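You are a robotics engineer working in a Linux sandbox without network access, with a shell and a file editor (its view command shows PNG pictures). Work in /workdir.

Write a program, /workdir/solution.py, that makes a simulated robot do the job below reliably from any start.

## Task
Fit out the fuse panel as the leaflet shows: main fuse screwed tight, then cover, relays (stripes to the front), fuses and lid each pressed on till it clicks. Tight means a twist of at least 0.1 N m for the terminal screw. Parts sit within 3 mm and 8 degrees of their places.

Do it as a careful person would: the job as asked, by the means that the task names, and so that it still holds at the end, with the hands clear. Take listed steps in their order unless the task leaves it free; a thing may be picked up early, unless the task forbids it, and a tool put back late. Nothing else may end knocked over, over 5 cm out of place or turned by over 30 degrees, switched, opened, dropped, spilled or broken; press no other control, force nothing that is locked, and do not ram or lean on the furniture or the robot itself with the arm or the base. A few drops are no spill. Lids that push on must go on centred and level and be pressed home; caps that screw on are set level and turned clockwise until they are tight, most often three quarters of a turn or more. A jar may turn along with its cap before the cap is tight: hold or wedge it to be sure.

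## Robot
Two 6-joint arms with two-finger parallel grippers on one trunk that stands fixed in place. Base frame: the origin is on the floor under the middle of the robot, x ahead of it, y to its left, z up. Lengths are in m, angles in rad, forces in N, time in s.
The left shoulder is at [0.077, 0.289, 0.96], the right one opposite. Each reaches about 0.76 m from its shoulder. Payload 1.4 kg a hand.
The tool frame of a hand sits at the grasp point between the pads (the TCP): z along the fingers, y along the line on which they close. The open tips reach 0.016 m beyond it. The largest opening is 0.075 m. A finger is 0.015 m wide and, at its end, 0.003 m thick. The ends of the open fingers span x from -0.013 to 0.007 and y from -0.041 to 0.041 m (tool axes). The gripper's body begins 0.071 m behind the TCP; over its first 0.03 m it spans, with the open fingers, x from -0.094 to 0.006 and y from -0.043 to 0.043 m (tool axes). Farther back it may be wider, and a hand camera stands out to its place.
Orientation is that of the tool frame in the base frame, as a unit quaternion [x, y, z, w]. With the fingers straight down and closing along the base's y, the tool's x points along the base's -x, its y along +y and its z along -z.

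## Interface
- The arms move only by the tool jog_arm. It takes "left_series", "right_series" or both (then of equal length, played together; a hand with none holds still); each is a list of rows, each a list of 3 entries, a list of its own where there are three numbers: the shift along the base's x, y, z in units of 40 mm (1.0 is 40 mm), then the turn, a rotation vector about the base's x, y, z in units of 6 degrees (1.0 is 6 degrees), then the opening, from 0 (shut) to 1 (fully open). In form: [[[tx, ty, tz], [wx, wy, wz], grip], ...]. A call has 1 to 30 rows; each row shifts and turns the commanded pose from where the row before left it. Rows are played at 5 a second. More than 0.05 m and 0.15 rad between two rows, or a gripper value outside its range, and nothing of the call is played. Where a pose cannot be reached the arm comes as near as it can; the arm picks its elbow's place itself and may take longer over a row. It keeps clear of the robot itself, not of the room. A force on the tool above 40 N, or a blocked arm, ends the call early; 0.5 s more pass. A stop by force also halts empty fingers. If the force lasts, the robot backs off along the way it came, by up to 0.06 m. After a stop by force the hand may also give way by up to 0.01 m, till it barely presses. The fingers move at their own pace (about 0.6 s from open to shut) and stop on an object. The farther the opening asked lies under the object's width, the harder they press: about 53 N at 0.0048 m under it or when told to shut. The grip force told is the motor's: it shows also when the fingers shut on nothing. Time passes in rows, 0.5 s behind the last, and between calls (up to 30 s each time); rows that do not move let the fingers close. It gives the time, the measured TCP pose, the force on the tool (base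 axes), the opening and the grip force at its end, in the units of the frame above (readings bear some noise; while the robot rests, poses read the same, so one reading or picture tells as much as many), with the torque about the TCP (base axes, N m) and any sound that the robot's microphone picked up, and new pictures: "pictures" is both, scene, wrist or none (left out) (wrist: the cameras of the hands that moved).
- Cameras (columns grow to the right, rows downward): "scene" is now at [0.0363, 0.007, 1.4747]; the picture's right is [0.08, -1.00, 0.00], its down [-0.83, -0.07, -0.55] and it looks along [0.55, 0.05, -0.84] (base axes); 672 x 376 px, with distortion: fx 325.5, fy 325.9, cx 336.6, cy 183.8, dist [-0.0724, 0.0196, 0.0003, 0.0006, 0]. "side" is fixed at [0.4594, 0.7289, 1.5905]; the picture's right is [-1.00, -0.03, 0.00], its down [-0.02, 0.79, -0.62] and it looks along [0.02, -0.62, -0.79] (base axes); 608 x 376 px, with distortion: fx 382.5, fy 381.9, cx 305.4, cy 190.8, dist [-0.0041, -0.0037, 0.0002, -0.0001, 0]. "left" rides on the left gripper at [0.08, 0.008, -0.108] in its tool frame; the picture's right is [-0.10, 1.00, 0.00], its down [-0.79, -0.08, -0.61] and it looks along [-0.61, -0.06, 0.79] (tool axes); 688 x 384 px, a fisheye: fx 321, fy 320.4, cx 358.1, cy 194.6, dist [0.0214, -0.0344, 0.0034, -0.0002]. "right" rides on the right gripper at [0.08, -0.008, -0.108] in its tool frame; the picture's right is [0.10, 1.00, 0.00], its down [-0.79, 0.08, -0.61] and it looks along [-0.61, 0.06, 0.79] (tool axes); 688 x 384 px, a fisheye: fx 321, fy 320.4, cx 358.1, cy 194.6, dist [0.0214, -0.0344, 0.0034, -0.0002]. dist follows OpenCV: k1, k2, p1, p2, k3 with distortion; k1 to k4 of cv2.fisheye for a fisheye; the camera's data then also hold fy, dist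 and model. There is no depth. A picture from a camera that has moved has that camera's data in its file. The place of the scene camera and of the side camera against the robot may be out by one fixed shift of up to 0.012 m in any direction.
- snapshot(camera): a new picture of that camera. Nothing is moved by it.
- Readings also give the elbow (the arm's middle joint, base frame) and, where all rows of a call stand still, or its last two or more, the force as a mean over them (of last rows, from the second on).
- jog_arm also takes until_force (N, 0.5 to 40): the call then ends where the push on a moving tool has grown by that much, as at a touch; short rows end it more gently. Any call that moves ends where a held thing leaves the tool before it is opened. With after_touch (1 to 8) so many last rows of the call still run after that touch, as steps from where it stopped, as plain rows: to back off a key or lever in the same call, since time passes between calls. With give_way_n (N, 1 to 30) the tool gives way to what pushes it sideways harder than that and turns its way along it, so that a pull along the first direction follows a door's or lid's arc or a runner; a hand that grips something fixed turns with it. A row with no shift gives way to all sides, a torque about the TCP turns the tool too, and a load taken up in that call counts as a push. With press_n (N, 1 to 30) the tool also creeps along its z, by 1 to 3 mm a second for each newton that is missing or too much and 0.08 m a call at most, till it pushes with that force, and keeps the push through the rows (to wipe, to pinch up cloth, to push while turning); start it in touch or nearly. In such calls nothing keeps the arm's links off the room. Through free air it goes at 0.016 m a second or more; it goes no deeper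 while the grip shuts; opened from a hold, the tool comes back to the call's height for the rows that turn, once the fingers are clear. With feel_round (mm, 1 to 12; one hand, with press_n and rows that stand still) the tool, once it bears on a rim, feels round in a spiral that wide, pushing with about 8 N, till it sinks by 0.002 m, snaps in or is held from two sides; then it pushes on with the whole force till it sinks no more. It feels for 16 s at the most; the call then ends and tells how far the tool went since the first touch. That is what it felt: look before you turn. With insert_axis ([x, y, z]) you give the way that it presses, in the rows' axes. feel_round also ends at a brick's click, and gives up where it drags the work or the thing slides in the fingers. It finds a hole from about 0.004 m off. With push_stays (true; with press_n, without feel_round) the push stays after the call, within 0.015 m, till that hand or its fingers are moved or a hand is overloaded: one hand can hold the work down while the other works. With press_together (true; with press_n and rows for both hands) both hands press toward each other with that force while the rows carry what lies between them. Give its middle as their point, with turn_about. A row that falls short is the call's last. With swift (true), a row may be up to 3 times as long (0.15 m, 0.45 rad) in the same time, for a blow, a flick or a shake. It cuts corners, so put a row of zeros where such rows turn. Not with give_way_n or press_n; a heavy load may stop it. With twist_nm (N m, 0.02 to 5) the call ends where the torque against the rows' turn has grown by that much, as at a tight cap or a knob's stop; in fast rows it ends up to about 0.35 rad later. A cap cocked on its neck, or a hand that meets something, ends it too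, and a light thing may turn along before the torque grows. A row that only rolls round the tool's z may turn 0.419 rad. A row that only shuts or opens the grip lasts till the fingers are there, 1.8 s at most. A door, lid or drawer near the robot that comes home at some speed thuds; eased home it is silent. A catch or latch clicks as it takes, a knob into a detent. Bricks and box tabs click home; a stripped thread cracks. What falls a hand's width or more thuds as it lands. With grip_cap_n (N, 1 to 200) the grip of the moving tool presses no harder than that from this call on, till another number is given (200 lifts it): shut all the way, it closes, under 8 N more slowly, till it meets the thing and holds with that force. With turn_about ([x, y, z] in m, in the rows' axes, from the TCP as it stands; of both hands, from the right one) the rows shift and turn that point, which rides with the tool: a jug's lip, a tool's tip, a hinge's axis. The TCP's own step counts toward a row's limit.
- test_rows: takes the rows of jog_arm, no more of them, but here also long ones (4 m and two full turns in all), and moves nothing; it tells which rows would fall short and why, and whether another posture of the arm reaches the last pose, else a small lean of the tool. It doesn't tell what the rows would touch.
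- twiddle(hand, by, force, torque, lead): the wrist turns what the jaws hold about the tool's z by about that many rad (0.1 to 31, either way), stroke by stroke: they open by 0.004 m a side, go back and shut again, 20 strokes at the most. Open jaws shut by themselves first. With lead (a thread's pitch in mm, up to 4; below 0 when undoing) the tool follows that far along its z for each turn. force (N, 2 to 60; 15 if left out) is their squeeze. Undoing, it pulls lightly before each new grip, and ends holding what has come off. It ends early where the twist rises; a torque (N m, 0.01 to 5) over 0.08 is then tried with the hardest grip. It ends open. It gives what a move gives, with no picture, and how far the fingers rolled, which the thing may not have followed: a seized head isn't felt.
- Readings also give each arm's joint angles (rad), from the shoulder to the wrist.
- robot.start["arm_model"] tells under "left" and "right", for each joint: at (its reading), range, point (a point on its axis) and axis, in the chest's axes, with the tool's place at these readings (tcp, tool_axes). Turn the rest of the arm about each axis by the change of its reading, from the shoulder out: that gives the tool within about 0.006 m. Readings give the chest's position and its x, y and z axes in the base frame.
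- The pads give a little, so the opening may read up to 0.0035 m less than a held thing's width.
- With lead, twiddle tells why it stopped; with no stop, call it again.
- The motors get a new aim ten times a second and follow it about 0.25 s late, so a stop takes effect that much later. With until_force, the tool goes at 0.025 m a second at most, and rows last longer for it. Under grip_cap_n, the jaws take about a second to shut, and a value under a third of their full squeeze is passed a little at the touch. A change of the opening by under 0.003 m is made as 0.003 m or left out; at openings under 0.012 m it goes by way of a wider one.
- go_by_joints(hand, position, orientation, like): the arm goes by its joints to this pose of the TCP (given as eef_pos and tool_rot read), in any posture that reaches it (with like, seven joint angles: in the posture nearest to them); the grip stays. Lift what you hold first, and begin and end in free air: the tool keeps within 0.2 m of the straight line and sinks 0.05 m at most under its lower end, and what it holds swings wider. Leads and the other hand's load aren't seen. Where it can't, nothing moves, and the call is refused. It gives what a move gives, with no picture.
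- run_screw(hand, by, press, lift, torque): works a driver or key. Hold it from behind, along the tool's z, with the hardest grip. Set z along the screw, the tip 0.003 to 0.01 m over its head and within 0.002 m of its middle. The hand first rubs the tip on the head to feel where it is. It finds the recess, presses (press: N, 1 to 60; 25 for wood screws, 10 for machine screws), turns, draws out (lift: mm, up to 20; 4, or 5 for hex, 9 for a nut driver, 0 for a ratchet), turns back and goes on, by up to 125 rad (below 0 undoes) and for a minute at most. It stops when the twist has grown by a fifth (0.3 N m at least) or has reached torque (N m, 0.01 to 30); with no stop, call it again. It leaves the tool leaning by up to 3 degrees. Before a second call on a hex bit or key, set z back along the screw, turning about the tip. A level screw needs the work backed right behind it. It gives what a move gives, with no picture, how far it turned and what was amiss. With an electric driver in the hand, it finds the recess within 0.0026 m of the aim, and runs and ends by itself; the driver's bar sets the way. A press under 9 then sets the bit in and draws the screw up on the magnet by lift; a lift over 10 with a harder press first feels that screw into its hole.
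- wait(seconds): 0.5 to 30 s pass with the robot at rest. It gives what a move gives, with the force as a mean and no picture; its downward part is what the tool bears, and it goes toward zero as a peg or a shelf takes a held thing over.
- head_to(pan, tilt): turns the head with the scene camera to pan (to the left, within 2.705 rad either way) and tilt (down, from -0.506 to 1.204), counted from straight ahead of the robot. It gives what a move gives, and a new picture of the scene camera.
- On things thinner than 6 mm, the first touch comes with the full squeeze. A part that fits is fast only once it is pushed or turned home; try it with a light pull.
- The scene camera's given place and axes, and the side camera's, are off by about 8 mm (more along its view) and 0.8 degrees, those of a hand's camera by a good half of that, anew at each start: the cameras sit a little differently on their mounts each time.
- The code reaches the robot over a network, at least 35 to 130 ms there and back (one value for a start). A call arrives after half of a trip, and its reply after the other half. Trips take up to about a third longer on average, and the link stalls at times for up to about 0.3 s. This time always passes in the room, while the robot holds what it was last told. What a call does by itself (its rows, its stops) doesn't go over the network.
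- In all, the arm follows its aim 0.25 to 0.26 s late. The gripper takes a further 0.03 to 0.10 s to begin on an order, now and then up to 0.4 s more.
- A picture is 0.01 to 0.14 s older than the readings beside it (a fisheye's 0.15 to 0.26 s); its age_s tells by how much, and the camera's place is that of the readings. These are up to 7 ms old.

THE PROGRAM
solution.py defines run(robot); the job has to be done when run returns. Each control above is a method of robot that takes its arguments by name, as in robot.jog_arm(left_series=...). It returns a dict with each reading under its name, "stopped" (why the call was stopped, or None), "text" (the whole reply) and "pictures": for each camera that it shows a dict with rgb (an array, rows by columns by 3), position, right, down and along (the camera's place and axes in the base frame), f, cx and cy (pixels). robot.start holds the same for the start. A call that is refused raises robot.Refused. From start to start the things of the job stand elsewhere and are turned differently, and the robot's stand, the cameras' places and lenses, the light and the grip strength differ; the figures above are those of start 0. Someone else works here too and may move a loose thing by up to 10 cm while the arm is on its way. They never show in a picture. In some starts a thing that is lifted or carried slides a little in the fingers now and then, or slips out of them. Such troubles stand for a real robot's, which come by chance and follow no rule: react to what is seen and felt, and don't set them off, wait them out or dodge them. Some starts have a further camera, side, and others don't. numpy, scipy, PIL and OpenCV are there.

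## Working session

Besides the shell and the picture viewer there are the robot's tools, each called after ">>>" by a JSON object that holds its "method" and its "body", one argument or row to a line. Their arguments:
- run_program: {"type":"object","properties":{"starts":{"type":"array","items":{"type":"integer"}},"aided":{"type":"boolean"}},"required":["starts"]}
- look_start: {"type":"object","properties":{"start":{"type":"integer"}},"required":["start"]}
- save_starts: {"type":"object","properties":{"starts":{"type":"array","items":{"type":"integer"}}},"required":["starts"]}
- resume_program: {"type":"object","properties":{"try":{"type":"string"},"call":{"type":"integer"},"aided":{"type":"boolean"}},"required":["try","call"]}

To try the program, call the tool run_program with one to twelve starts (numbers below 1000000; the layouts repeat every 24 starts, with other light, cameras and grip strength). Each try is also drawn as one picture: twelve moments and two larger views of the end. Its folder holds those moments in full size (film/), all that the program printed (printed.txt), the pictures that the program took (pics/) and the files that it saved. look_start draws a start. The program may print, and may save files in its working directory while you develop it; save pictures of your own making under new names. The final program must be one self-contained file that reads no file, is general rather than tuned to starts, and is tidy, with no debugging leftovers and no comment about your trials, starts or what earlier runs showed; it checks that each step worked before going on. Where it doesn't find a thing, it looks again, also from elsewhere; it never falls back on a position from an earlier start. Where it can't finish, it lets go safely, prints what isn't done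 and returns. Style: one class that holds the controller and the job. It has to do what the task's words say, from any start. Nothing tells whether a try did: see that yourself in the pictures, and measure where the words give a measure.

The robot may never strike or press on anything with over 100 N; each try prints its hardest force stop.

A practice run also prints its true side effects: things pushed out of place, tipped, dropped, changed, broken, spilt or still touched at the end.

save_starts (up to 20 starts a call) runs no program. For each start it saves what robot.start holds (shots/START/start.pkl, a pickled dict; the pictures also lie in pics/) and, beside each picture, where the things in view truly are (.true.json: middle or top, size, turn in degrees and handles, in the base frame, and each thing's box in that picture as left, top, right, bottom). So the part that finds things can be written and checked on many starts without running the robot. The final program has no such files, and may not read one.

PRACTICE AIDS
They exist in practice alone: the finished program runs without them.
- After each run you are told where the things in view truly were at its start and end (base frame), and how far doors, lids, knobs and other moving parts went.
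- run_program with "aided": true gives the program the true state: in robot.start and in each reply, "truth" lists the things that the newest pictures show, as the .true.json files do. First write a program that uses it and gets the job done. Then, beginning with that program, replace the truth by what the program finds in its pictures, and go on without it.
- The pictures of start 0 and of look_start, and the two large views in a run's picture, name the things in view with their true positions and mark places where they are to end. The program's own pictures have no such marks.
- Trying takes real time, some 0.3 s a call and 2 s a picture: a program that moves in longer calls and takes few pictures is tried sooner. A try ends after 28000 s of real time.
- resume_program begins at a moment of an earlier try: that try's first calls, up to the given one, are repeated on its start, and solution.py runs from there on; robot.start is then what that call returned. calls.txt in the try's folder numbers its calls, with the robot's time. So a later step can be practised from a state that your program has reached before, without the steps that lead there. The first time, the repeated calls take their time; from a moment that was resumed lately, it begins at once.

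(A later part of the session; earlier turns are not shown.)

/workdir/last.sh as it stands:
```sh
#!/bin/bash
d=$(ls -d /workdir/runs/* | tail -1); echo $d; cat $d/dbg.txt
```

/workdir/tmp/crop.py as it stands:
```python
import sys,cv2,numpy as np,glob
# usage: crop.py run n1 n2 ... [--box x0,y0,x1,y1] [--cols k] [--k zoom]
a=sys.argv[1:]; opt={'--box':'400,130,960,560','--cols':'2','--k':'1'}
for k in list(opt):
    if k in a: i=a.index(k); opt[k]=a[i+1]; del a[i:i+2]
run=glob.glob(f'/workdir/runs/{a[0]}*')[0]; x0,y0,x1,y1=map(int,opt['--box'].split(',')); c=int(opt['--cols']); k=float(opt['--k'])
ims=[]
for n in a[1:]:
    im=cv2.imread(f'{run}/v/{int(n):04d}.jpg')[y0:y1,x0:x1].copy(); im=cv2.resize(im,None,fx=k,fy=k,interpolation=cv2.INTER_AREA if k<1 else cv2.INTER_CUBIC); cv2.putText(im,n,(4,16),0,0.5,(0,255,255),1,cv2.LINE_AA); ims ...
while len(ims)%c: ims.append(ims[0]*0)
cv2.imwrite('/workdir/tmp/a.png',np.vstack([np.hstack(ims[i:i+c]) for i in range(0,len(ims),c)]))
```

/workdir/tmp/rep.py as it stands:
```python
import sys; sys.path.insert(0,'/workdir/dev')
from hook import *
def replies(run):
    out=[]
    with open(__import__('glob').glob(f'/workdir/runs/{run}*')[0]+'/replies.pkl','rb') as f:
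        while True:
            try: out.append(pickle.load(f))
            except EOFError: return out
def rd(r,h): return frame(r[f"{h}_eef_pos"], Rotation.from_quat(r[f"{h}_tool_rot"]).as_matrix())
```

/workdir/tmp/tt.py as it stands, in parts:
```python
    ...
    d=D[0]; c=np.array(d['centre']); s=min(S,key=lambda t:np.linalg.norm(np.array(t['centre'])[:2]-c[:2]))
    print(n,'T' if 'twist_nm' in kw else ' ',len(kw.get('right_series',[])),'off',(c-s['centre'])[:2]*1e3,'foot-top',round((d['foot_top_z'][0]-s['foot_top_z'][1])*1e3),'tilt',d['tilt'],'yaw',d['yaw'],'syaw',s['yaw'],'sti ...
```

```bash
cd /workdir; ./last.sh | cut -c1-200 | sed -n '/^\[62\] ====/,/^\[126\] ====/p' | grep -v "shift\|travel room\|off seat" | awk '{printf "%s\n",$0}' | sed 's/  */ /g' | head -230
```

```text
[62] ===== 4 tightening screw 0 138.70 cpu 5.66
[62] CHECKPOINT s4 call 62 t 138.70 real 123.00
[63] locate stand 0.24 42 [-17.59 -4.58 -0.11] [ 0.01 0.02 19.52]
[64] locate stand 0.57 76 [-11.27 -4.57 0.55] [-0.01 0.00 28.64]
[64] fit driver 0.88 67 [-0.07 0.52 0.42] [ 0.62 1.07 12.95]
[64] fit driver 0.88 67 [-0.09 0.52 0.42] [ 0.62 1.08 12.87]
[64] fit driver 0.63 43 [ 0.52 -0.89 0.17] [ -0.02 0.81 -27.78]
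[64] pick driver right tilt 55.00 heading 35.52 margin 0.73
[65] locate stand 0.80 105 [-0.90 -5.99 4.13] [-0.02 -0.41 3.53]
[66] locate stand 0.83 110 [-0.84 -6.30 4.04] [-0.05 -0.41 3.47]
[67] locate stand 0.73 78 [0.04 0.69 1.89] [ 0.04 -0.01 0.16]
[69] shut t 161.00 tip [ -71.03 -418.33 40.65] F [-0.88 -0.06 1.06] M [0.00 0.03 0.01] open 31.00 55.70
[69] hold driver [ 0.26 -0.02 -0.63] [-0.02 0.03 0.06]
[70] strokes 104.00 from 73.01
[71] locate panel 0.53 144 [4.46 2.26 2.99] [ 0.36 -0.40 -0.28]
[71] fit driver 0.70 86 [ 0.72 -0.45 -0.92] [-0.20 -0.56 0.00]
[71] fit driver 0.71 89 [ 1.31 -0.41 -1.07] [-0.07 -1.53 0.03]
[72] locate panel 0.72 175 [ 1.65 -0.32 0.55] [-0.09 -0.09 -0.05]
[72] fit driver 0.77 95 [ 0.14 -0.01 -0.11] [ 0.02 -0.13 -0.01]
[72] fit driver 0.83 99 [ 4.10 0.35 -1.83] [ 0.11 -0.52 -0.02]
[72] locate panel 0.73 175 [ 1.37 -0.30 0.62] [-0.09 -0.07 -0.02]
[72] fit driver 0.75 92 [-0.00 0.03 -0.00] [ 0.08 -0.01 0.00]
[72] fit driver 0.76 96 [ 0.36 0.07 -0.07] [ 0.15 -0.54 0.00]
[73] locate panel 0.88 199 [0.57 0.97 1.33] [ 0.03 -0.05 0.01]
[73] fit driver 0.68 83 [-0.45 -0.05 0.14] [-0.05 0.34 0.00]
[73] fit driver 0.70 86 [-0.45 -0.09 0.15] [-0.13 0.11 -0.00]
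[74] out of sight panel
[74] fit driver 0.67 81 [-1.92 -0.13 0.56] [-0.13 1.46 0.01]
[74] fit driver 0.69 84 [-2.05 -0.17 0.65] [-0.15 1.07 0.00]
[75] locate panel 0.72 167 [-0.55 -0.75 -1.46] [-0.27 0.09 0.08]
[75] fit driver 0.72 89 [ 2.58 0.15 -0.76] [ 0.12 -2.00 -0.02]
[75] fit driver 0.73 91 [ 2.71 0.17 -0.81] [ 0.14 -2.02 -0.05]
[75] hover 0 [2.92 2.12 4.15] tilt 54.07 [(-156.0, 0.795), (-137.0, 0.795)]
[76] locate panel 0.69 159 [-1.58 -0.67 -2.94] [-0.35 0.25 0.05]
[76] fit driver 0.66 80 [ 1.38 0.14 -0.01] [-0.04 -0.78 -0.01]
[76] FELT [-1.59 0.63 7.59] dz -3.07 tcp [-6.55 -0.43 77.59] tilt 53.29 F [ 1.60 -0.10 6.30]
[78] locate panel 0.73 164 [ 1.13 -0.21 0.24] [-0.08 -0.08 0.04]
[78] fit driver 0.82 97 [-3.64 -0.33 1.44] [-0.06 2.63 -0.07]
[78] fit driver 0.82 98 [-3.62 -0.34 1.52] [-0.01 1.71 -0.08]
[78] hover 0 [-3.19 1.68 -1.24] tilt 55.92 [(-156.0, 0.795), (-136.0, 0.795)]
[79] locate panel 0.57 117 [-2.08 -1.32 -2.60] [-0.38 0.20 0.10]
[79] fit driver 0.59 73 [-0.90 -0.19 0.00] [-0.18 -2.46 -0.06]
[79] FELT [ 0.26 -0.04 1.17] dz -0.86 tcp [-3.92 -0.40 77.05] tilt 53.46 F [-3.20 0.00 1.30]
[81] locate panel 0.27 48 [4.37 0.51 0.14] [ 0.09 -0.37 -0.23]
[82] locate panel 0.76 178 [ 0.85 0.17 -0.51] [-0.16 -0.05 0.07]
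[82] fit driver 0.78 94 [-1.08 -0.08 1.07] [ 0.12 0.82 -0.02]
[82] fit driver 0.79 94 [-1.26 -0.01 1.07] [ 0.26 1.57 -0.03]
[82] hover 0 [0.43 0.03 2.74] tilt 54.28 [(-156.0, 0.795), (-137.0, 0.795)]
[83] rise 4.20 0.83 [(-156.0, 0.795), (-137.0, 0.795)]
[84] turned 98.00 twist 0.0328 -1.59
[85] locate panel 0.73 147 [ 0.80 -0.05 0.37] [-0.17 -0.03 -0.03]
[85] fit driver 0.75 90 [-0.36 0.06 -0.05] [-0.00 0.27 -0.01]
[85] fit driver 0.76 92 [-0.52 0.10 -0.07] [0.09 0.99 0.00]
[85] hover 1 [3.21 0.97 0.49] tilt 54.55 [(-156.0, 0.795), (155.0, 0.795)]
[86] locate panel 0.66 157 [ 0.54 -0.06 1.98] [ 0.03 0.01 -0.06]
[86] fit driver 0.80 96 [-0.27 -0.10 0.03] [ 0.00 0.23 -0.01]
[86] fit driver 0.80 95 [-0.42 -0.07 0.01] [ 0.07 0.86 -0.02]
[86] hover 1 [ 0.38 -0.79 -0.48] tilt 54.78 [(-156.0, 0.795), (155.0, 0.795)]
[87] locate panel 0.63 132 [-1.57 -0.23 -2.04] [-0.27 0.22 0.07]
[87] fit driver 0.68 82 [0.88 0.10 0.01] [ 0.01 -0.69 -0.01]
[87] FELT [-0.86 0.32 3.55] dz -1.35 tcp [-6.41 -0.44 77.35] tilt 54.09 F [ 1.30 -0.20 4.00]
[89] locate panel 0.70 180 [2.00 0.50 2.10] [ 0.05 -0.10 -0.12]
[89] fit driver 0.65 79 [ 0.35 -0.07 -0.10] [-0.02 -0.26 -0.01]
[89] fit driver 0.81 97 [-4.00 -0.45 1.46] [-0.12 2.12 -0.05]
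[89] SLID [-0.91 -4.27 1.56] [-2.30 0.61 -0.05]
[89] hover 1 [-0.76 -0.60 -0.60] tilt 56.21 [(-156.0, 0.795), (155.0, 0.795)]
[90] locate panel 0.65 133 [-1.02 -0.50 -1.40] [-0.22 0.11 -0.06]
[90] fit driver 0.60 75 [-1.91 -0.11 0.01] [ 0.35 -3.13 0.00]
[90] FELT [0.79 0.06 0.60] dz -0.99 tcp [-1.08 0.27 76.91] tilt 53.08 F [ 1.40 -1.90 5.20]
[92] rise 3.00 0.45 [(-156.0, 0.795), (156.0, 0.795)]
[93] turned 98.00 twist 0.0482 9.98
[94] locate panel 0.33 55 [ 3.66 0.08 -1.28] [-0.04 -0.32 -0.19]
[95] locate panel 0.81 198 [ 1.09 -0.22 -0.74] [-0.22 -0.07 0.03]
[95] fit driver 0.74 90 [-0.08 -0.06 1.28] [-0.11 0.07 -0.00]
[95] fit driver 0.79 93 [-0.53 -0.09 1.03] [-0.29 2.67 0.04]
[95] hover 2 [ 1.13 -0.58 2.30] tilt 53.15 [(-156.0, 0.795), (146.0, 0.795)]
[96] turned 98.00 twist 0.0298 3.84
[97] locate panel 0.34 55 [ 4.67 -0.44 -2.25] [-0.16 -0.41 -0.22]
[98] locate panel 0.76 176 [ 1.14 -0.14 -0.62] [-0.19 -0.07 0.03]
[98] fit driver 0.75 92 [-1.43 -0.02 0.10] [-0.03 1.08 -0.00]
[98] fit driver 0.80 96 [-2.11 -0.10 -0.12] [-0.28 3.65 0.02]
[98] hover 3 [-0.46 0.75 0.55] tilt 54.23 [(-156.0, 0.795), (147.0, 0.795)]
[99] locate panel 0.56 130 [-2.62 -0.03 -2.22] [-0.13 0.28 0.17]
[99] fit driver 0.69 85 [0.44 0.07 0.02] [-0.01 -0.83 -0.05]
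[99] FELT [-0.53 0.24 2.54] dz -1.08 tcp [-2.34 -0.09 76.63] tilt 53.40 F [ 3.20 -0.80 6.20]
[101] locate panel 0.57 130 [3.75 1.60 2.70] [ 0.24 -0.24 -0.06]
[101] fit driver 0.73 88 [-2.79 -0.30 0.90] [-0.17 2.07 -0.01]
[101] fit driver 0.80 96 [-3.43 -0.34 0.89] [-0.25 4.00 -0.00]
[101] hover 3 [-1.34 1.34 1.12] tilt 55.47 [(-156.0, 0.795), (141.0, 0.795)]
[102] locate panel 0.64 147 [-3.42 -0.87 -2.51] [-0.23 0.27 0.32]
[102] fit driver 0.62 76 [1.17 0.13 0.01] [-0.08 -1.11 -0.06]
[102] FELT [-1.18 0.46 5.40] dz -2.07 tcp [-5.89 -0.63 77.90] tilt 54.36 F [ 3.70 -1.50 4.70]
[104] locate panel 0.59 153 [3.54 0.95 2.18] [ 0.13 -0.18 -0.25]
[104] fit driver 0.65 79 [-0.64 -0.05 0.25] [-0.00 0.45 -0.02]
[104] fit driver 0.82 98 [-6.29 -0.58 2.22] [-0.11 4.17 -0.05]
[104] SLID [-1.17 -5.54 2.03] [-3.59 1.00 -0.06]
[104] hover 3 [ 0.34 -3.28 -3.41] tilt 58.54 [(-156.0, 0.795), (141.0, 0.795)]
[105] locate panel 0.63 119 [-1.47 -0.55 -1.27] [-0.16 0.14 0.10]
[105] fit driver 0.74 91 [-3.28 -0.30 0.06] [ 0.09 -1.13 -0.03]
[105] FELT [ 1.44 -0.12 -0.83] dz -0.84 tcp [-2.15 0.04 76.36] tilt 57.40 F [2.20 0.60 5.20]
[108] turned 98.00 twist 0.0557 -3.58
[109] ===== 5 tightening screw 1 252.30 cpu 31.22
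[109] CHECKPOINT s5 call 109 t 252.30 real 547.83
[109] strokes 128.00 from 75.13
[110] locate panel 0.11 46 [ -9.87 -5.32 -10.09] [-1.29 1.01 0.83]
[111] locate panel 0.67 132 [-0.45 -0.15 -0.16] [-0.12 0.03 0.07]
[111] fit driver 0.77 95 [-2.07 -0.08 0.17] [ 0.01 1.56 -0.01]
[111] fit driver 0.83 101 [0.70 0.08 0.72] [-0.22 1.05 0.00]
[112] locate panel 0.69 143 [-0.67 -0.05 -0.26] [-0.11 0.06 0.07]
[112] fit driver 0.78 95 [3.13 0.24 0.74] [ 0.08 -2.33 -0.02]
[112] fit driver 0.86 104 [2.79 0.16 0.66] [-0.21 -0.84 -0.05]
[112] locate panel 0.69 143 [-0.57 -0.04 -0.20] [-0.10 0.04 0.06]
[112] fit driver 0.77 93 [0.13 0.00 0.02] [-0.01 -0.10 -0.00]
[112] fit driver 0.86 104 [-0.29 -0.08 -0.06] [-0.30 1.37 -0.01]
[113] locate panel 0.90 285 [2.10 1.04 1.16] [ 0.01 -0.18 -0.17]
[113] fit driver 0.77 93 [ 0.17 0.04 -0.13] [ 0.04 -0.14 -0.02]
[113] fit driver 0.79 96 [-0.05 -0.01 -0.18] [-0.15 0.81 -0.08]
[114] locate panel 0.87 69 [-0.97 1.61 0.12] [0.14 0.07 0.10]
[114] fit driver 0.74 91 [-0.07 0.03 -0.01] [ 0.04 0.04 -0.02]
[114] fit driver 0.78 95 [-0.23 -0.03 -0.06] [-0.14 0.89 -0.06]
[115] locate panel 0.69 146 [-0.44 -0.35 -0.82] [-0.12 0.06 0.06]
[115] fit driver 0.74 90 [-0.07 -0.01 -0.00] [ 0.03 0.06 -0.00]
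[115] fit driver 0.81 98 [-0.68 -0.09 -0.05] [-0.26 2.18 0.05]
[115] hover 0 [0.14 2.14 3.82] tilt 56.49 [(-156.0, 0.795), (61.0, 0.795)]
[116] locate panel 0.69 138 [-1.58 -0.97 -2.92] [-0.38 0.22 0.08]
[116] fit driver 0.62 78 [-2.47 -0.17 0.03] [ 0.24 -0.85 0.01]
[116] FELT [0.94 0.13 1.58] dz -1.63 tcp [-1.84 0.24 77.39] tilt 55.64 F [-3.00 -0.80 3.00]
[118] locate panel 0.72 150 [ 0.54 -0.98 -1.31] [-0.20 -0.01 -0.09]
[118] fit driver 0.75 93 [-0.70 -0.06 1.63] [-0.06 0.52 -0.01]
[118] fit driver 0.80 98 [-1.24 -0.15 1.61] [-0.40 2.52 -0.01]
[118] hover 0 [0.44 1.63 1.48] tilt 56.15 [(-156.0, 0.795), (61.0, 0.795)]
[119] turned 98.00 twist 0.0058 -3.78
[120] locate panel 0.72 157 [-0.42 -0.49 -1.21] [-0.17 0.08 0.04]
[120] fit driver 0.73 91 [-0.25 -0.02 -0.00] [-0.02 0.18 -0.01]
[120] fit driver 0.82 99 [-1.07 -0.15 -0.06] [-0.38 2.76 0.01]
[120] hover 1 [-0.55 0.14 0.67] tilt 56.33 [(151.0, 0.795), (61.0, 0.795)]
[121] turned 98.00 twist 0.0456 -3.60
[122] locate panel 0.71 149 [-0.96 -0.20 -0.80] [-0.13 0.08 0.13]
[122] fit driver 0.72 89 [-0.17 -0.01 -0.04] [-0.04 0.12 -0.01]
[122] fit driver 0.84 101 [-0.99 -0.15 -0.09] [-0.47 2.68 0.03]
[122] hover 2 [ 1.16 0.19 -0.42] tilt 56.46 [(63.0, 0.795), (61.0, 0.795)]
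[123] turned 98.00 twist -0.0116 -4.44
[124] locate panel 0.71 150 [-0.47 -0.56 -1.22] [-0.19 0.09 0.07]
[124] fit driver 0.73 90 [-0.03 0.00 -0.11] [-0.02 0.02 -0.01]
[124] fit driver 0.83 101 [-0.68 -0.12 -0.15] [-0.37 2.10 -0.02]
[124] hover 3 [-0.11 -0.86 1.07] tilt 56.48 [(-28.0, 0.795), (61.0, 0.795)]
[125] turned 98.00 twist -0.0239 -3.86
[126] ===== 7 putting the screwdriver back 295.90 cpu 35.91
```

```bash
cd /workdir; python3 tmp/crop.py 045 74 76 78 89 104 120 --box 250,200,1150,768 --k 1
```

```text
(no output)
```

View /workdir/tmp/a.png

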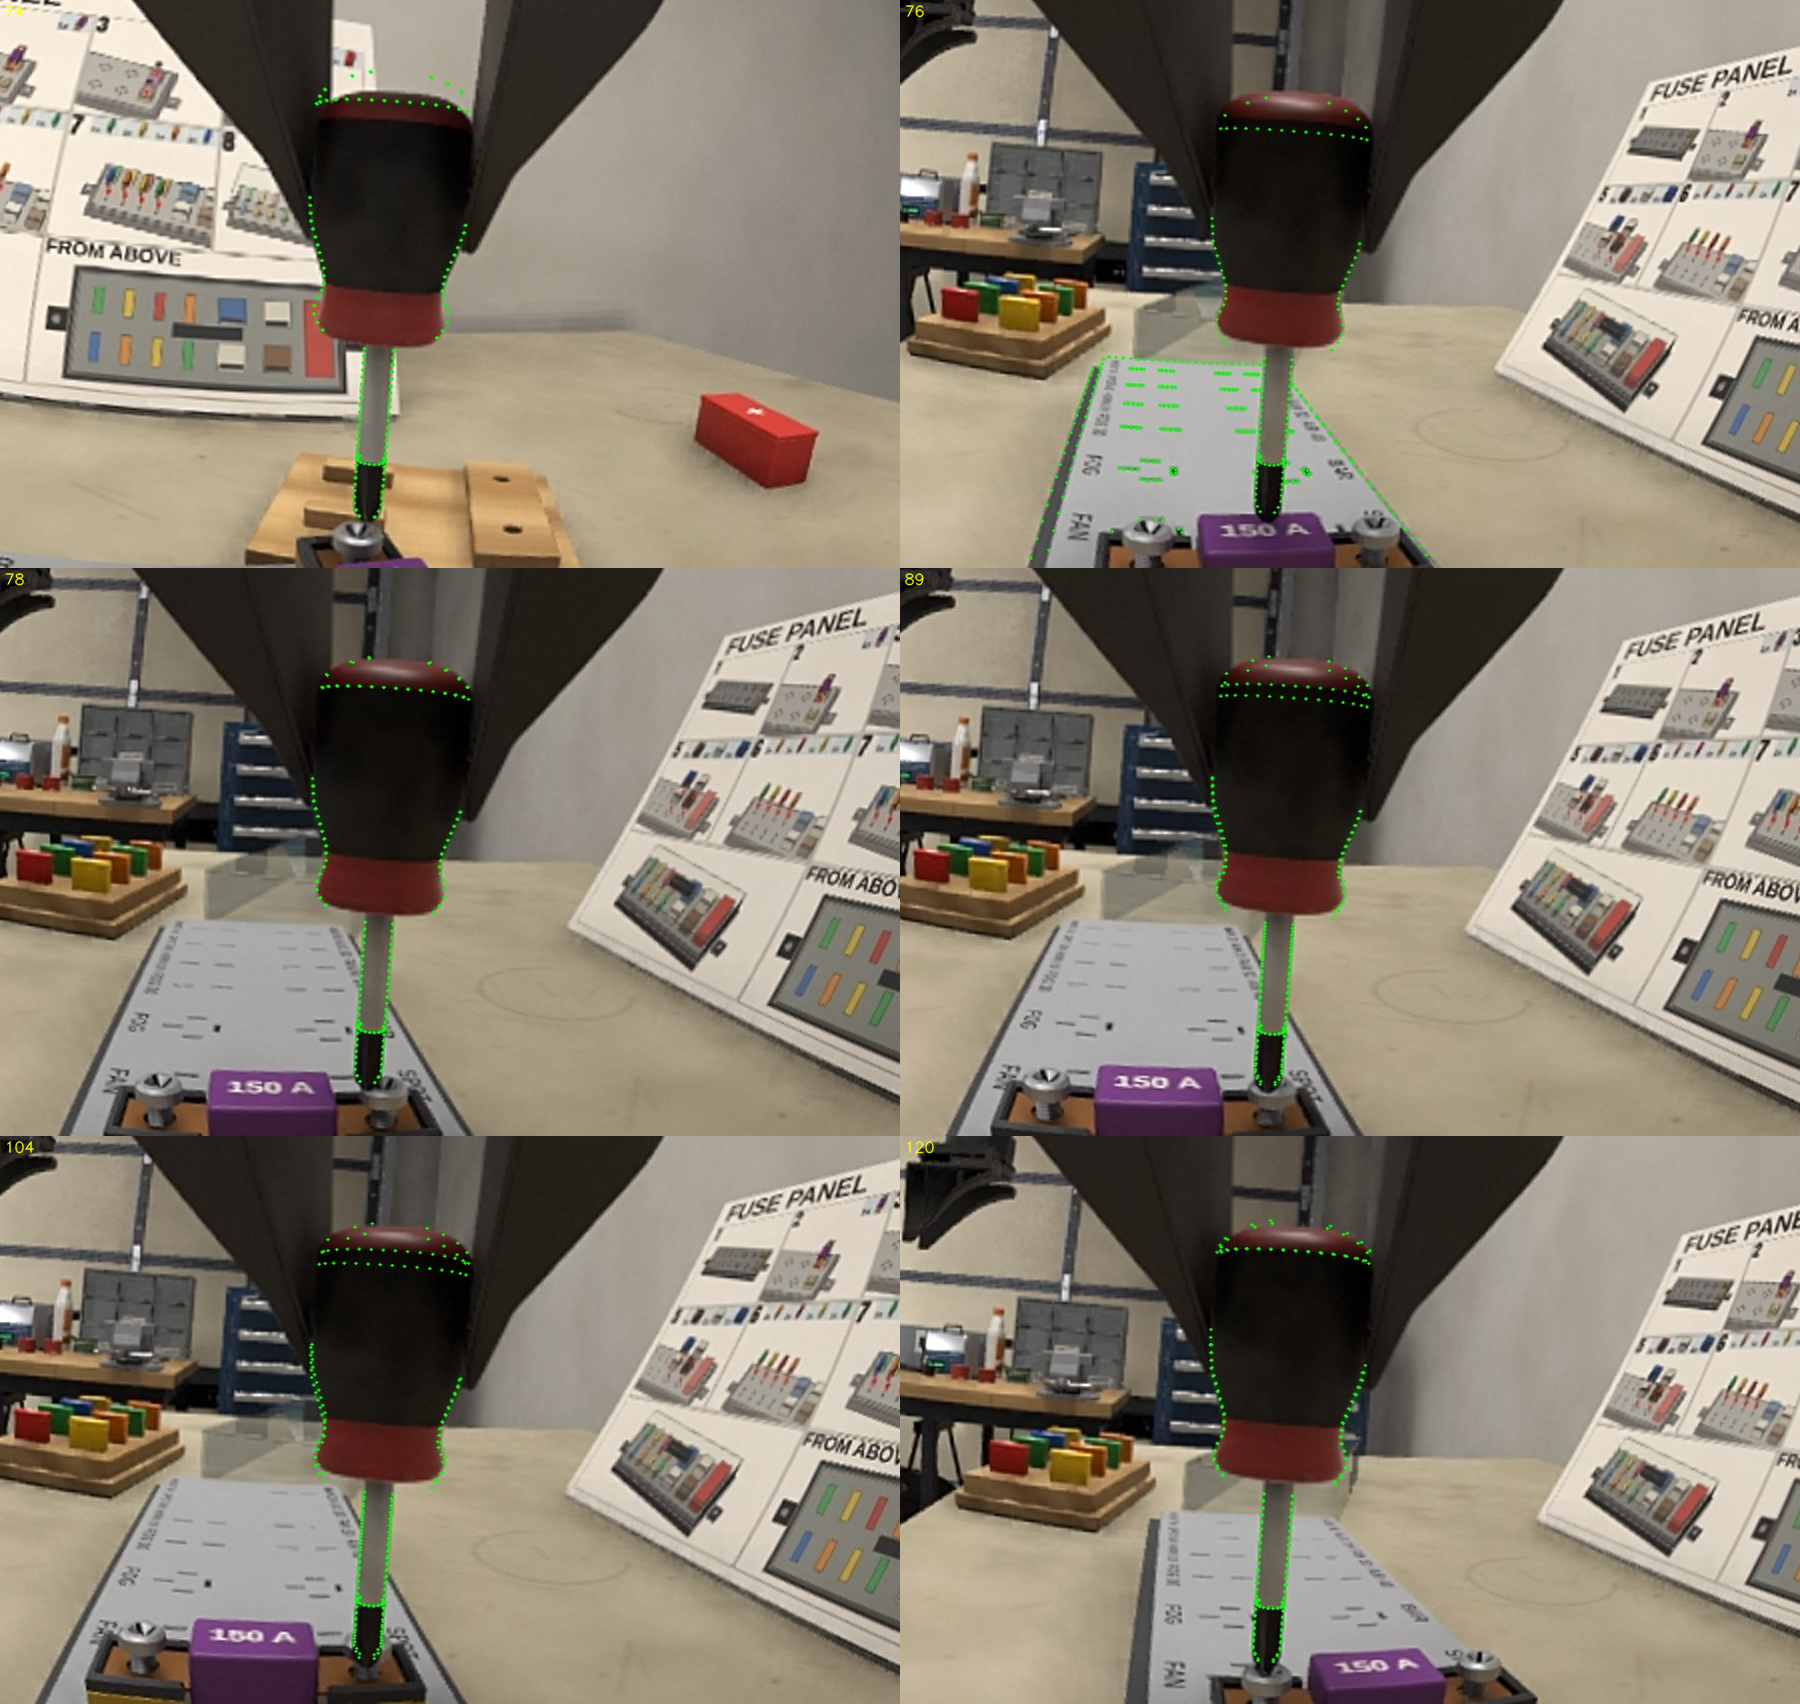

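```bash
cd /workdir/tmp; cat tr.py; python3 - <<'P'
from rep import *
for run in ('045','041','038'):
  prev=None
  for n,k,kw,r in replies(run):
    for t in r.get('truth') or []:
        if 'driver' in t['name']:
            key=(t['name'],t['centre'],t['yaw'],t['tilt'],t['foot_top_z'])
            if key!=prev: print(run,n,*key)
            prev=key
P
```

```text
import sys; sys.path.insert(0,'/workdir/tmp')
from rep import *
R=replies(sys.argv[1]); a,b=int(sys.argv[2]),int(sys.argv[3]); words=sys.argv[4:]
for n,k,kw,r in R:
    if not a<=n<=b: continue
    h='left' if 'left_series' in kw else 'right'
    print(n,r['t'],h,r[h+'_eef_pos'],'F',r[h+'_contact_force'],'open',r[h+'_opening'],r['stopped'] or '',[(t['name'][-6:],t['centre'],t['yaw'],t['tilt']) for t in r.get('truth') or [] if any(w in t['name'] for w in words)])
045 65 stubby screwdriver [0.537, -0.362, 0.794] -71.0 84 [0.745, 0.843]
045 69 stubby screwdriver [0.537, -0.362, 0.794] -70.0 84 [0.745, 0.843]
045 70 stubby screwdriver [0.536, -0.361, 0.826] -75.0 84 [0.777, 0.876]
045 127 stubby screwdriver [0.494, -0.396, 0.842] -81.0 82 [0.792, 0.892]
045 128 stubby screwdriver [0.524, -0.369, 0.828] -76.0 83 [0.779, 0.878]
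045 129 stubby screwdriver [0.493, -0.395, 0.841] -83.0 82 [0.791, 0.891]
045 130 stubby screwdriver [0.531, -0.365, 0.845] -40.0 84 [0.796, 0.895]
045 131 stubby screwdriver [0.531, -0.364, 0.831] -38.0 84 [0.781, 0.881]
045 132 stubby screwdriver [0.534, -0.364, 0.823] -34.0 83 [0.773, 0.873]
045 133 stubby screwdriver [0.534, -0.364, 0.803] -25.0 84 [0.753, 0.853]
045 134 stubby screwdriver [0.531, -0.365, 0.826] -20.0 85 [0.776, 0.876]
045 135 stubby screwdriver [0.492, -0.401, 0.841] -33.0 84 [0.791, 0.891]
045 136 stubby screwdriver [0.521, -0.378, 0.828] -40.0 84 [0.778, 0.878]
045 137 stubby screwdriver [0.492, -0.405, 0.837] -41.0 84 [0.787, 0.887]
045 138 stubby screwdriver [0.532, -0.366, 0.844] -69.0 83 [0.795, 0.894]
045 139 stubby screwdriver [0.532, -0.367, 0.83] -74.0 83 [0.78, 0.88]
045 142 stubby screwdriver [0.533, -0.364, 0.828] -68.0 83 [0.779, 0.878]
045 143 stubby screwdriver [0.533, -0.365, 0.828] -67.0 83 [0.779, 0.877]
045 144 stubby screwdriver [0.534, -0.366, 0.828] -69.0 83 [0.779, 0.878]
045 146 stubby screwdriver [0.532, -0.365, 0.828] -68.0 84 [0.779, 0.877]
045 148 stubby screwdriver [0.533, -0.367, 0.828] -69.0 83 [0.779, 0.877]
045 149 stubby screwdriver [0.532, -0.366, 0.834] -74.0 83 [0.784, 0.883]
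045 150 stubby screwdriver [0.532, -0.367, 0.83] -76.0 83 [0.78, 0.88]
045 151 stubby screwdriver [0.535, -0.366, 0.828] -72.0 83 [0.779, 0.878]
045 152 stubby screwdriver [0.533, -0.365, 0.828] -74.0 83 [0.779, 0.878]
045 153 stubby screwdriver [0.534, -0.365, 0.828] -74.0 83 [0.779, 0.878]
045 154 stubby screwdriver [0.533, -0.366, 0.828] -72.0 83 [0.779, 0.878]
045 155 stubby screwdriver [0.532, -0.365, 0.828] -74.0 83 [0.779, 0.878]
045 156 stubby screwdriver [0.533, -0.367, 0.828] -73.0 82 [0.779, 0.878]
045 158 stubby screwdriver [0.533, -0.367, 0.836] -74.0 83 [0.786, 0.885]
045 159 stubby screwdriver [0.53, -0.367, 0.831] -78.0 83 [0.781, 0.881]
045 160 stubby screwdriver [0.535, -0.366, 0.828] -70.0 83 [0.779, 0.878]
045 161 stubby screwdriver [0.533, -0.365, 0.828] -72.0 83 [0.779, 0.878]
045 162 stubby screwdriver [0.532, -0.366, 0.828] -70.0 83 [0.779, 0.877]
045 163 stubby screwdriver [0.533, -0.368, 0.828] -72.0 83 [0.779, 0.878]
045 164 stubby screwdriver [0.534, -0.365, 0.828] -71.0 83 [0.779, 0.878]
045 165 stubby screwdriver [0.532, -0.366, 0.828] -72.0 83 [0.779, 0.878]
045 166 stubby screwdriver [0.531, -0.366, 0.834] -77.0 84 [0.785, 0.884]
045 167 stubby screwdriver [0.257, -0.471, 0.951] -172.0 75 [0.908, 0.994]
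045 169 stubby screwdriver [0.495, -0.377, 0.845] -96.0 83 [0.795, 0.895]
045 171 stubby screwdriver [0.521, -0.372, 0.828] -90.0 84 [0.778, 0.878]
045 172 stubby screwdriver [0.492, -0.373, 0.842] -101.0 84 [0.792, 0.892]
045 175 stubby screwdriver [0.537, -0.363, 0.826] -76.0 83 [0.776, 0.875]
045 176 stubby screwdriver [0.537, -0.363, 0.801] -68.0 84 [0.752, 0.85]
045 177 stubby screwdriver [0.538, -0.361, 0.794] -79.0 83 [0.744, 0.844]
045 178 stubby screwdriver [0.537, -0.361, 0.794] -78.0 83 [0.744, 0.844]
045 184 screwdriver holder [0.534, -0.359, 0.76] -65.0 0 [0.74, 0.78]
045 186 stubby screwdriver [0.537, -0.361, 0.794] -78.0 83 [0.744, 0.844]
038 1 stubby screwdriver [0.477, -0.315, 0.794] -87.0 84 [0.745, 0.843]
038 148 stubby screwdriver [0.473, -0.312, 0.794] -158.0 80 [0.744, 0.845]
```

```bash
cd /workdir; ./last.sh | cut -c1-200 | sed -n '/^\[126\] ====/,/^\[143\] /p' | grep -v "shift\|travel room" | sed 's/  */ /g' | head -90; python3 tmp/crop.py 045 127 128 131 136 139 142 --box 250,300,1150,768 --k 1
```

```text
[126] ===== 7 putting the screwdriver back 295.90 cpu 35.91
[126] CHECKPOINT s7 call 126 t 295.90 real 719.85
[127] locate stand 0.70 78 [2.95 1.72 0.26] [-0.03 -0.13 -1.91]
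[127] fit driver 0.74 91 [-0.57 -0.03 -0.09] [-0.04 0.41 -0.01]
[127] fit driver 0.75 92 [-0.62 -0.03 -0.12] [-0.02 0.38 -0.02]
[127] off seat [-4.52 -1.65 48.26] [-0.36 0.65 2.12] F [-0.60 0.00 -0.60] 300.20
[128] locate stand 0.86 72 [-2.86 -2.62 0.45] [ 0.01 -0.08 1.70]
[128] fit driver 0.75 89 [-1.53 -0.03 -0.05] [-0.25 5.11 -0.04]
[128] FELT [ 0.96 -0.07 -2.00] dz 0.34 tcp [-6.31 -0.11 75.42] tilt 62.00 F [-1.90 -0.70 6.20]
[130] out of sight stand
[130] fit driver 0.79 93 [ 0.06 0.07 -0.17] [ 0.10 -0.04 -0.01]
[130] fit driver 0.74 89 [ 1.00 0.00 -0.22] [-0.14 -1.93 -0.06]
[130] off seat [ 0.37 0.57 51.02] [-0.22 0.04 0.28] F [-0.10 -0.40 -0.50] 305.30
[131] out of sight stand
[131] fit driver 0.79 93 [ 0.03 0.02 -0.02] [ 0.06 -0.03 -0.01]
[131] fit driver 0.73 89 [ 0.96 -0.06 -0.06] [-0.21 -2.06 -0.08]
[131] off seat [-0.04 0.57 35.98] [ 0.08 -0.18 0.01] F [-0.60 0.80 -0.80] 306.60
[132] locate stand 0.79 66 [-0.59 -3.34 0.67] [-0.06 -0.09 -1.18]
[132] off seat [ 3.81 0.37 27.13] [-0.52 -0.21 1.40] F [0.80 1.00 1.00] 308.60
[132] peck [0.00 0.00] [0.00 0.00] [ 3.81 0.37 27.13] ('truth-est', array([24.92, 3.99, 2.16]), 'tilt', 83, 'est', np.float64(0.6))
[133] off seat [6.45 0.48 6.43] [ 0.05 -1.76 0.86] F [-2.40 0.80 5.10] 310.80
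[133] TROUBLE putting the screwdriver back the driver sticks in the stand
[135] locate stand 0.83 88 [0.66 1.87 0.87] [ 0.16 -0.13 2.19]
[135] fit driver 0.76 90 [3.45 0.10 0.04] [ 0.02 -2.59 -0.02]
[135] fit driver 0.80 97 [4.14 0.04 0.09] [-0.20 -4.39 -0.18]
[135] off seat [-0.86 -0.70 46.39] [-0.48 -1.43 -2.94] F [ 0.00 -0.20 -0.60] 314.30
[136] locate stand 0.74 75 [-0.75 0.44 -0.25] [ 0.02 -0.04 -0.83]
[136] fit driver 0.72 87 [ 1.81 0.06 -0.08] [-0.07 -3.40 -0.05]
[136] FELT [-0.76 -0.03 0.73] dz 0.36 tcp [-2.85 -0.15 75.96] tilt 55.93 F [-1.20 -0.40 6.40]
[138] out of sight stand
[138] fit driver 0.77 94 [ 0.15 0.03 -0.20] [ 0.06 -0.11 -0.01]
[138] fit driver 0.80 97 [-0.12 -0.01 -0.24] [-0.05 0.53 -0.07]
[138] off seat [ 0.22 -0.58 50.40] [-0.16 -0.40 -0.06] F [-0.40 0.30 -1.20] 319.40
[139] locate stand 0.82 63 [ 5.98 5.74 -0.38] [-0.02 -0.06 -2.78]
[140] locate stand 0.82 61 [2.07 1.92 1.83] [ 0.03 -0.02 -0.38]
[140] fit driver 0.77 94 [ 0.01 0.01 -0.02] [ 0.03 -0.01 -0.02]
[140] fit driver 0.81 98 [-0.14 -0.02 -0.03] [-0.11 0.58 -0.07]
[140] off seat [-3.44 -0.43 34.18] [-0.20 0.22 0.30] F [-0.80 -0.10 -0.20] 322.00
[141] locate stand 0.81 58 [-1.30 -0.63 -0.32] [-0.05 -0.11 -1.59]
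[141] off seat [ 2.02 -0.72 31.88] [ 0.20 -0.22 1.31] F [-3.00 -0.50 7.90] 324.00
[141] peck [0.00 0.00] [0.00 0.00] [ 2.02 -0.72 31.88] 
[142] locate stand 0.82 58 [-0.48 -0.72 0.16] [-0.06 -0.04 0.66]
[142] off seat [ 1.65 0.50 31.80] [-0.13 -0.35 0.91] F [-1.20 -1.60 7.30] 326.60
[142] peck [0.00 0.00] [-1.00 0.50] [ 1.65 0.50 31.80] ('truth-est', array([25.56, 2.75, 4.05]), 'tilt', 83, 'est', np.float64(0.4))
[143] locate stand 0.85 60 [ 0.17 -0.57 -0.22] [-0.03 0.02 0.90]
```

View /workdir/tmp/a.png

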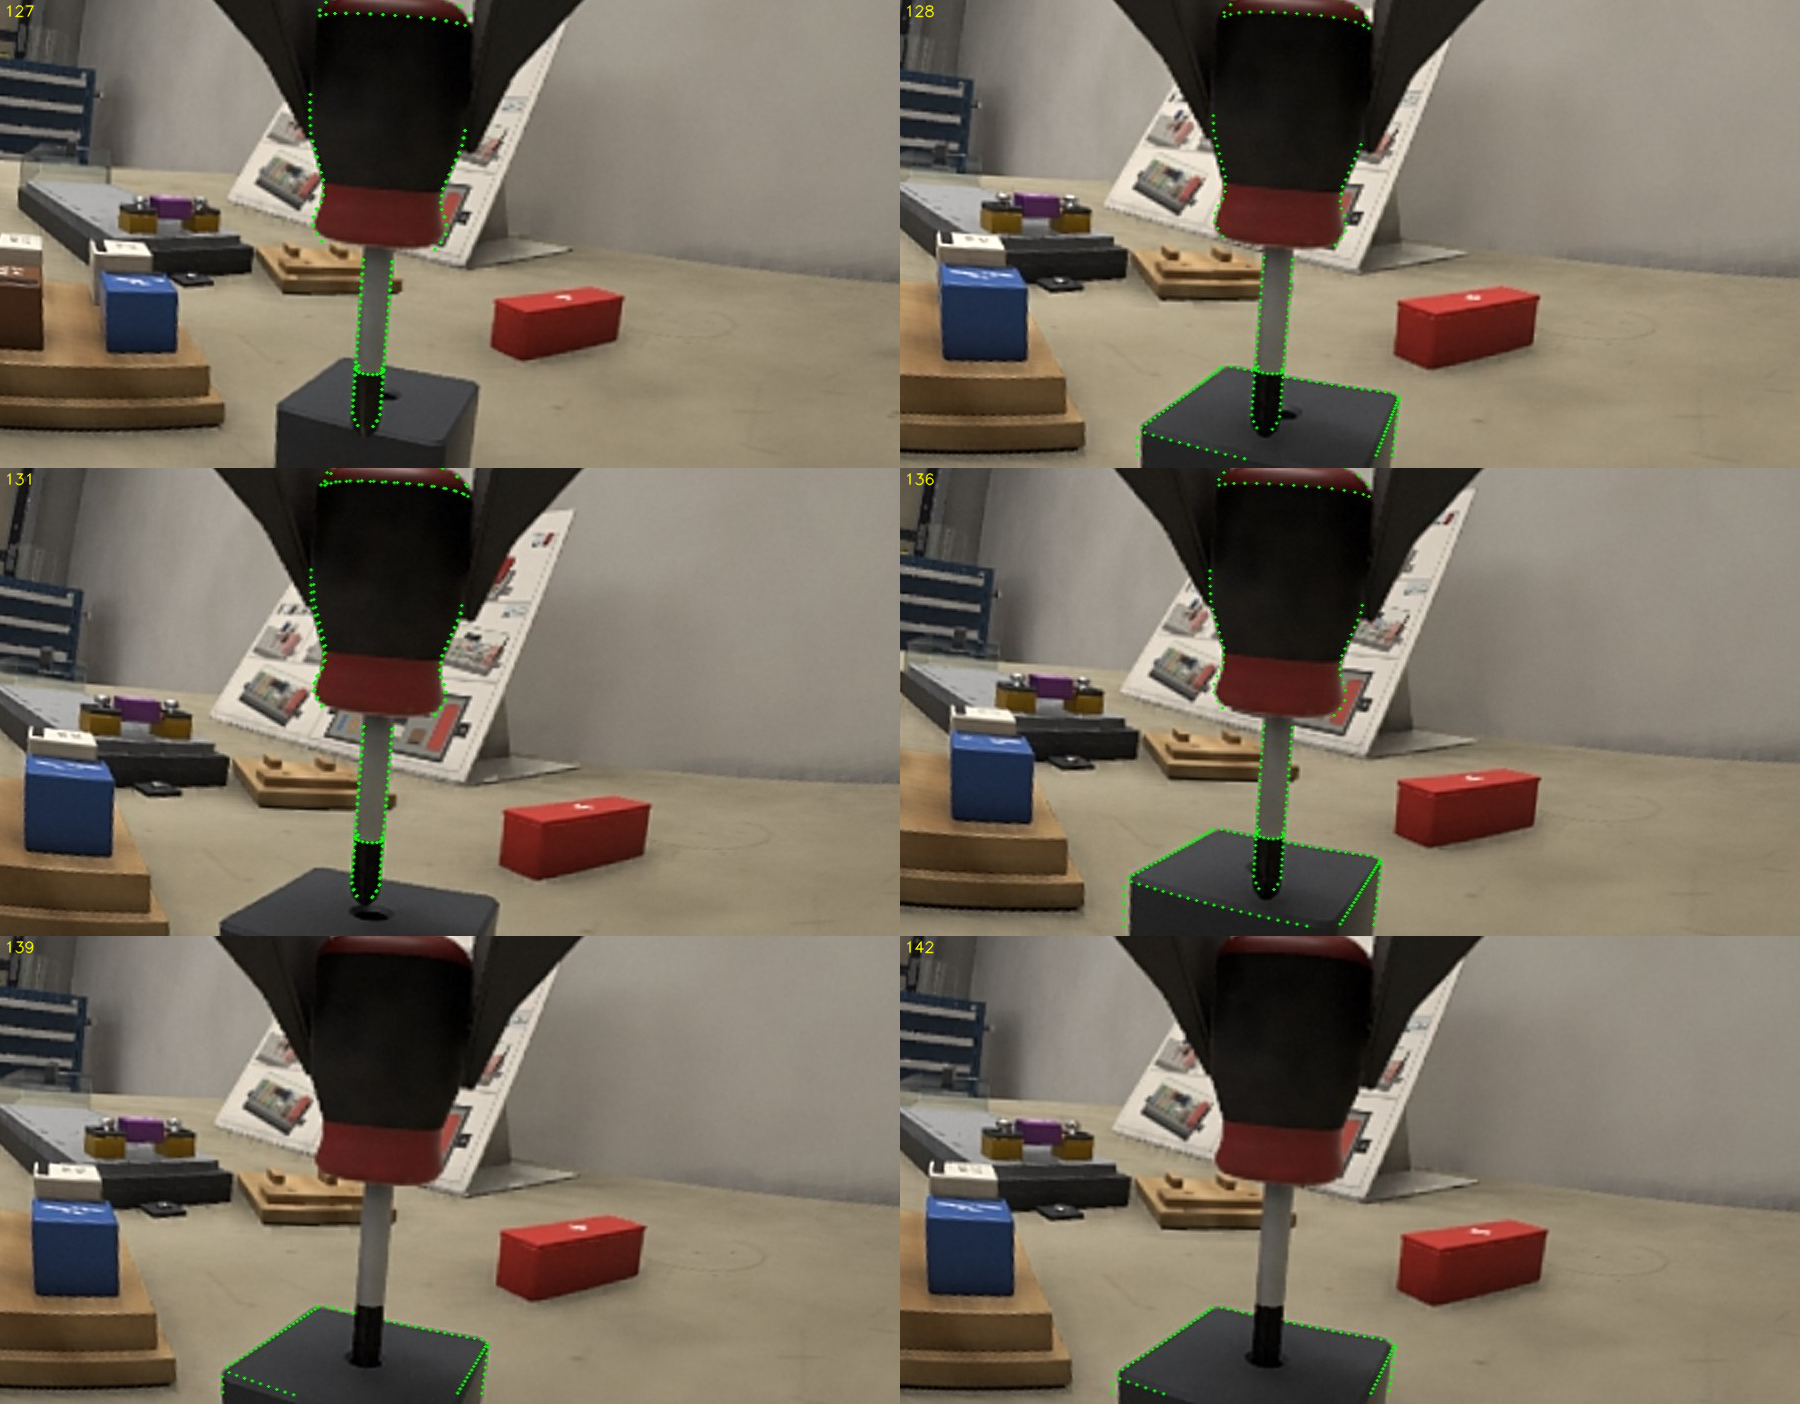

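```bash
cd /workdir; python3 tmp/crop.py 045 202 205 226 210 --box 300,250,1100,768 --k 1; cd tmp; python3 - <<'P'
from rep import *
seen={}
for run in ('045','041','038'):
  for n,k,kw,r in replies(run):
    for t in r.get('truth') or []:
        seen.setdefault(t['name'],set()).add((str(t.get('size')),str(t['foot_top_z'])))
for k,v in seen.items():
    if any(w in k for w in ('main','screw','holder','blue','cover','panel')): print(k,sorted(v)[:7])
P
```

```text
main fuse [('[0.019, 0.068, 0.015]', '[0.756, 0.771]'), ('[0.019, 0.068, 0.015]', '[0.756, 0.772]'), ('[0.019, 0.068, 0.015]', '[0.761, 0.777]'), ('[0.019, 0.068, 0.015]', '[0.78, 0.795]'), ('[0.019, 0.068, 0.015]', '[0.78, 0.796]'), ('[0.019, 0.068, 0.015]', '[0.789, 0.805]'), ('[0.019, 0.068, 0.015]', '[0.806, 0.821]')]
blue fuse [('[0.009, 0.029, 0.034]', '[0.753, 0.788]'), ('[0.009, 0.029, 0.034]', '[0.757, 0.792]'), ('[0.009, 0.029, 0.034]', '[0.758, 0.792]'), ('[0.009, 0.029, 0.034]', '[0.762, 0.797]'), ('[0.009, 0.029, 0.034]', '[0.764, 0.799]'), ('[0.009, 0.029, 0.034]', '[0.77, 0.804]'), ('[0.009, 0.029, 0.034]', '[0.773, 0.808]')]
blue relay [('[0.028, 0.028, 0.037]', '[0.755, 0.792]'), ('[0.028, 0.028, 0.037]', '[0.756, 0.793]'), ('[0.028, 0.028, 0.037]', '[0.759, 0.797]'), ('[0.028, 0.028, 0.037]', '[0.76, 0.797]'), ('[0.028, 0.028, 0.037]', '[0.761, 0.798]'), ('[0.028, 0.028, 0.037]', '[0.763, 0.801]'), ('[0.028, 0.028, 0.037]', '[0.765, 0.802]')]
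terminal screw [('[0.011, 0.011, 0.016]', '[0.752, 0.768]'), ('[0.011, 0.011, 0.016]', '[0.752, 0.769]'), ('[0.011, 0.011, 0.016]', '[0.753, 0.769]'), ('[0.011, 0.011, 0.016]', '[0.759, 0.776]'), ('[0.011, 0.011, 0.016]', '[0.76, 0.776]'), ('[0.011, 0.011, 0.016]', '[0.761, 0.777]'), ('[0.011, 0.011, 0.016]', '[0.774, 0.79]')]
terminal cover [('[0.029, 0.081, 0.03]', '[0.74, 0.769]'), ('[0.029, 0.081, 0.03]', '[0.74, 0.77]'), ('[0.029, 0.081, 0.03]', '[0.741, 0.771]'), ('[0.029, 0.081, 0.03]', '[0.759, 0.789]'), ('[0.029, 0.081, 0.03]', '[0.764, 0.794]'), ('[0.029, 0.081, 0.03]', '[0.77, 0.8]'), ('[0.029, 0.081, 0.03]', '[0.771, 0.801]')]
fuse panel lid [('[0.275, 0.111, 0.064]', '[0.74, 0.804]'), ('[0.275, 0.111, 0.064]', '[0.746, 0.813]'), ('[0.275, 0.111, 0.064]', '[0.762, 0.826]'), ('[0.275, 0.111, 0.064]', '[0.763, 0.827]'), ('[0.275, 0.111, 0.064]', '[0.764, 0.828]'), ('[0.275, 0.111, 0.064]', '[0.775, 0.841]'), ('[0.275, 0.111, 0.064]', '[0.807, 0.875]')]
stubby screwdriver [('[0.095, 0.036, 0.033]', '[0.744, 0.844]'), ('[0.095, 0.036, 0.033]', '[0.744, 0.845]'), ('[0.095, 0.036, 0.033]', '[0.745, 0.843]'), ('[0.095, 0.036, 0.033]', '[0.752, 0.85]'), ('[0.095, 0.036, 0.033]', '[0.753, 0.853]'), ('[0.095, 0.036, 0.033]', '[0.773, 0.873]'), ('[0.095, 0.036, 0.033]', '[0.776, 0.875]')]
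screwdriver holder [('[0.05, 0.05, 0.04]', '[0.74, 0.78]')]
main fuse holder [('[0.11, 0.09, 0.02]', '[0.74, 0.76]')]
relay holder [('[0.12, 0.11, 0.026]', '[0.74, 0.766]')]
fuse holder [('[0.16, 0.11, 0.026]', '[0.74, 0.766]')][ WARN:0@0.035] global loadsave.cpp:275 findDecoder imread_('/workdir/runs/045_start43/v/0210.jpg'): can't open/read file: check file path/integrity
Traceback (most recent call last):
  File "/workdir/tmp/crop.py", line 9, in <module>
    im=cv2.imread(f'{run}/v/{int(n):04d}.jpg')[y0:y1,x0:x1].copy(); im=cv2.resize(im,None,fx=k,fy=k,interpolation=cv2.INTER_AREA if k<1 else cv2.INTER_CUBIC); cv2.putText(im,n,(4,16),0,0.5,(0,255,255),1,cv2.LINE_AA); ims.append(im)
       ~~~~~~~~~~~~~~~~~~~~~~~~~~~~~~~~~~~~~~~^^^^^^^^^^^^^
TypeError: 'NoneType' object is not subscriptable
```

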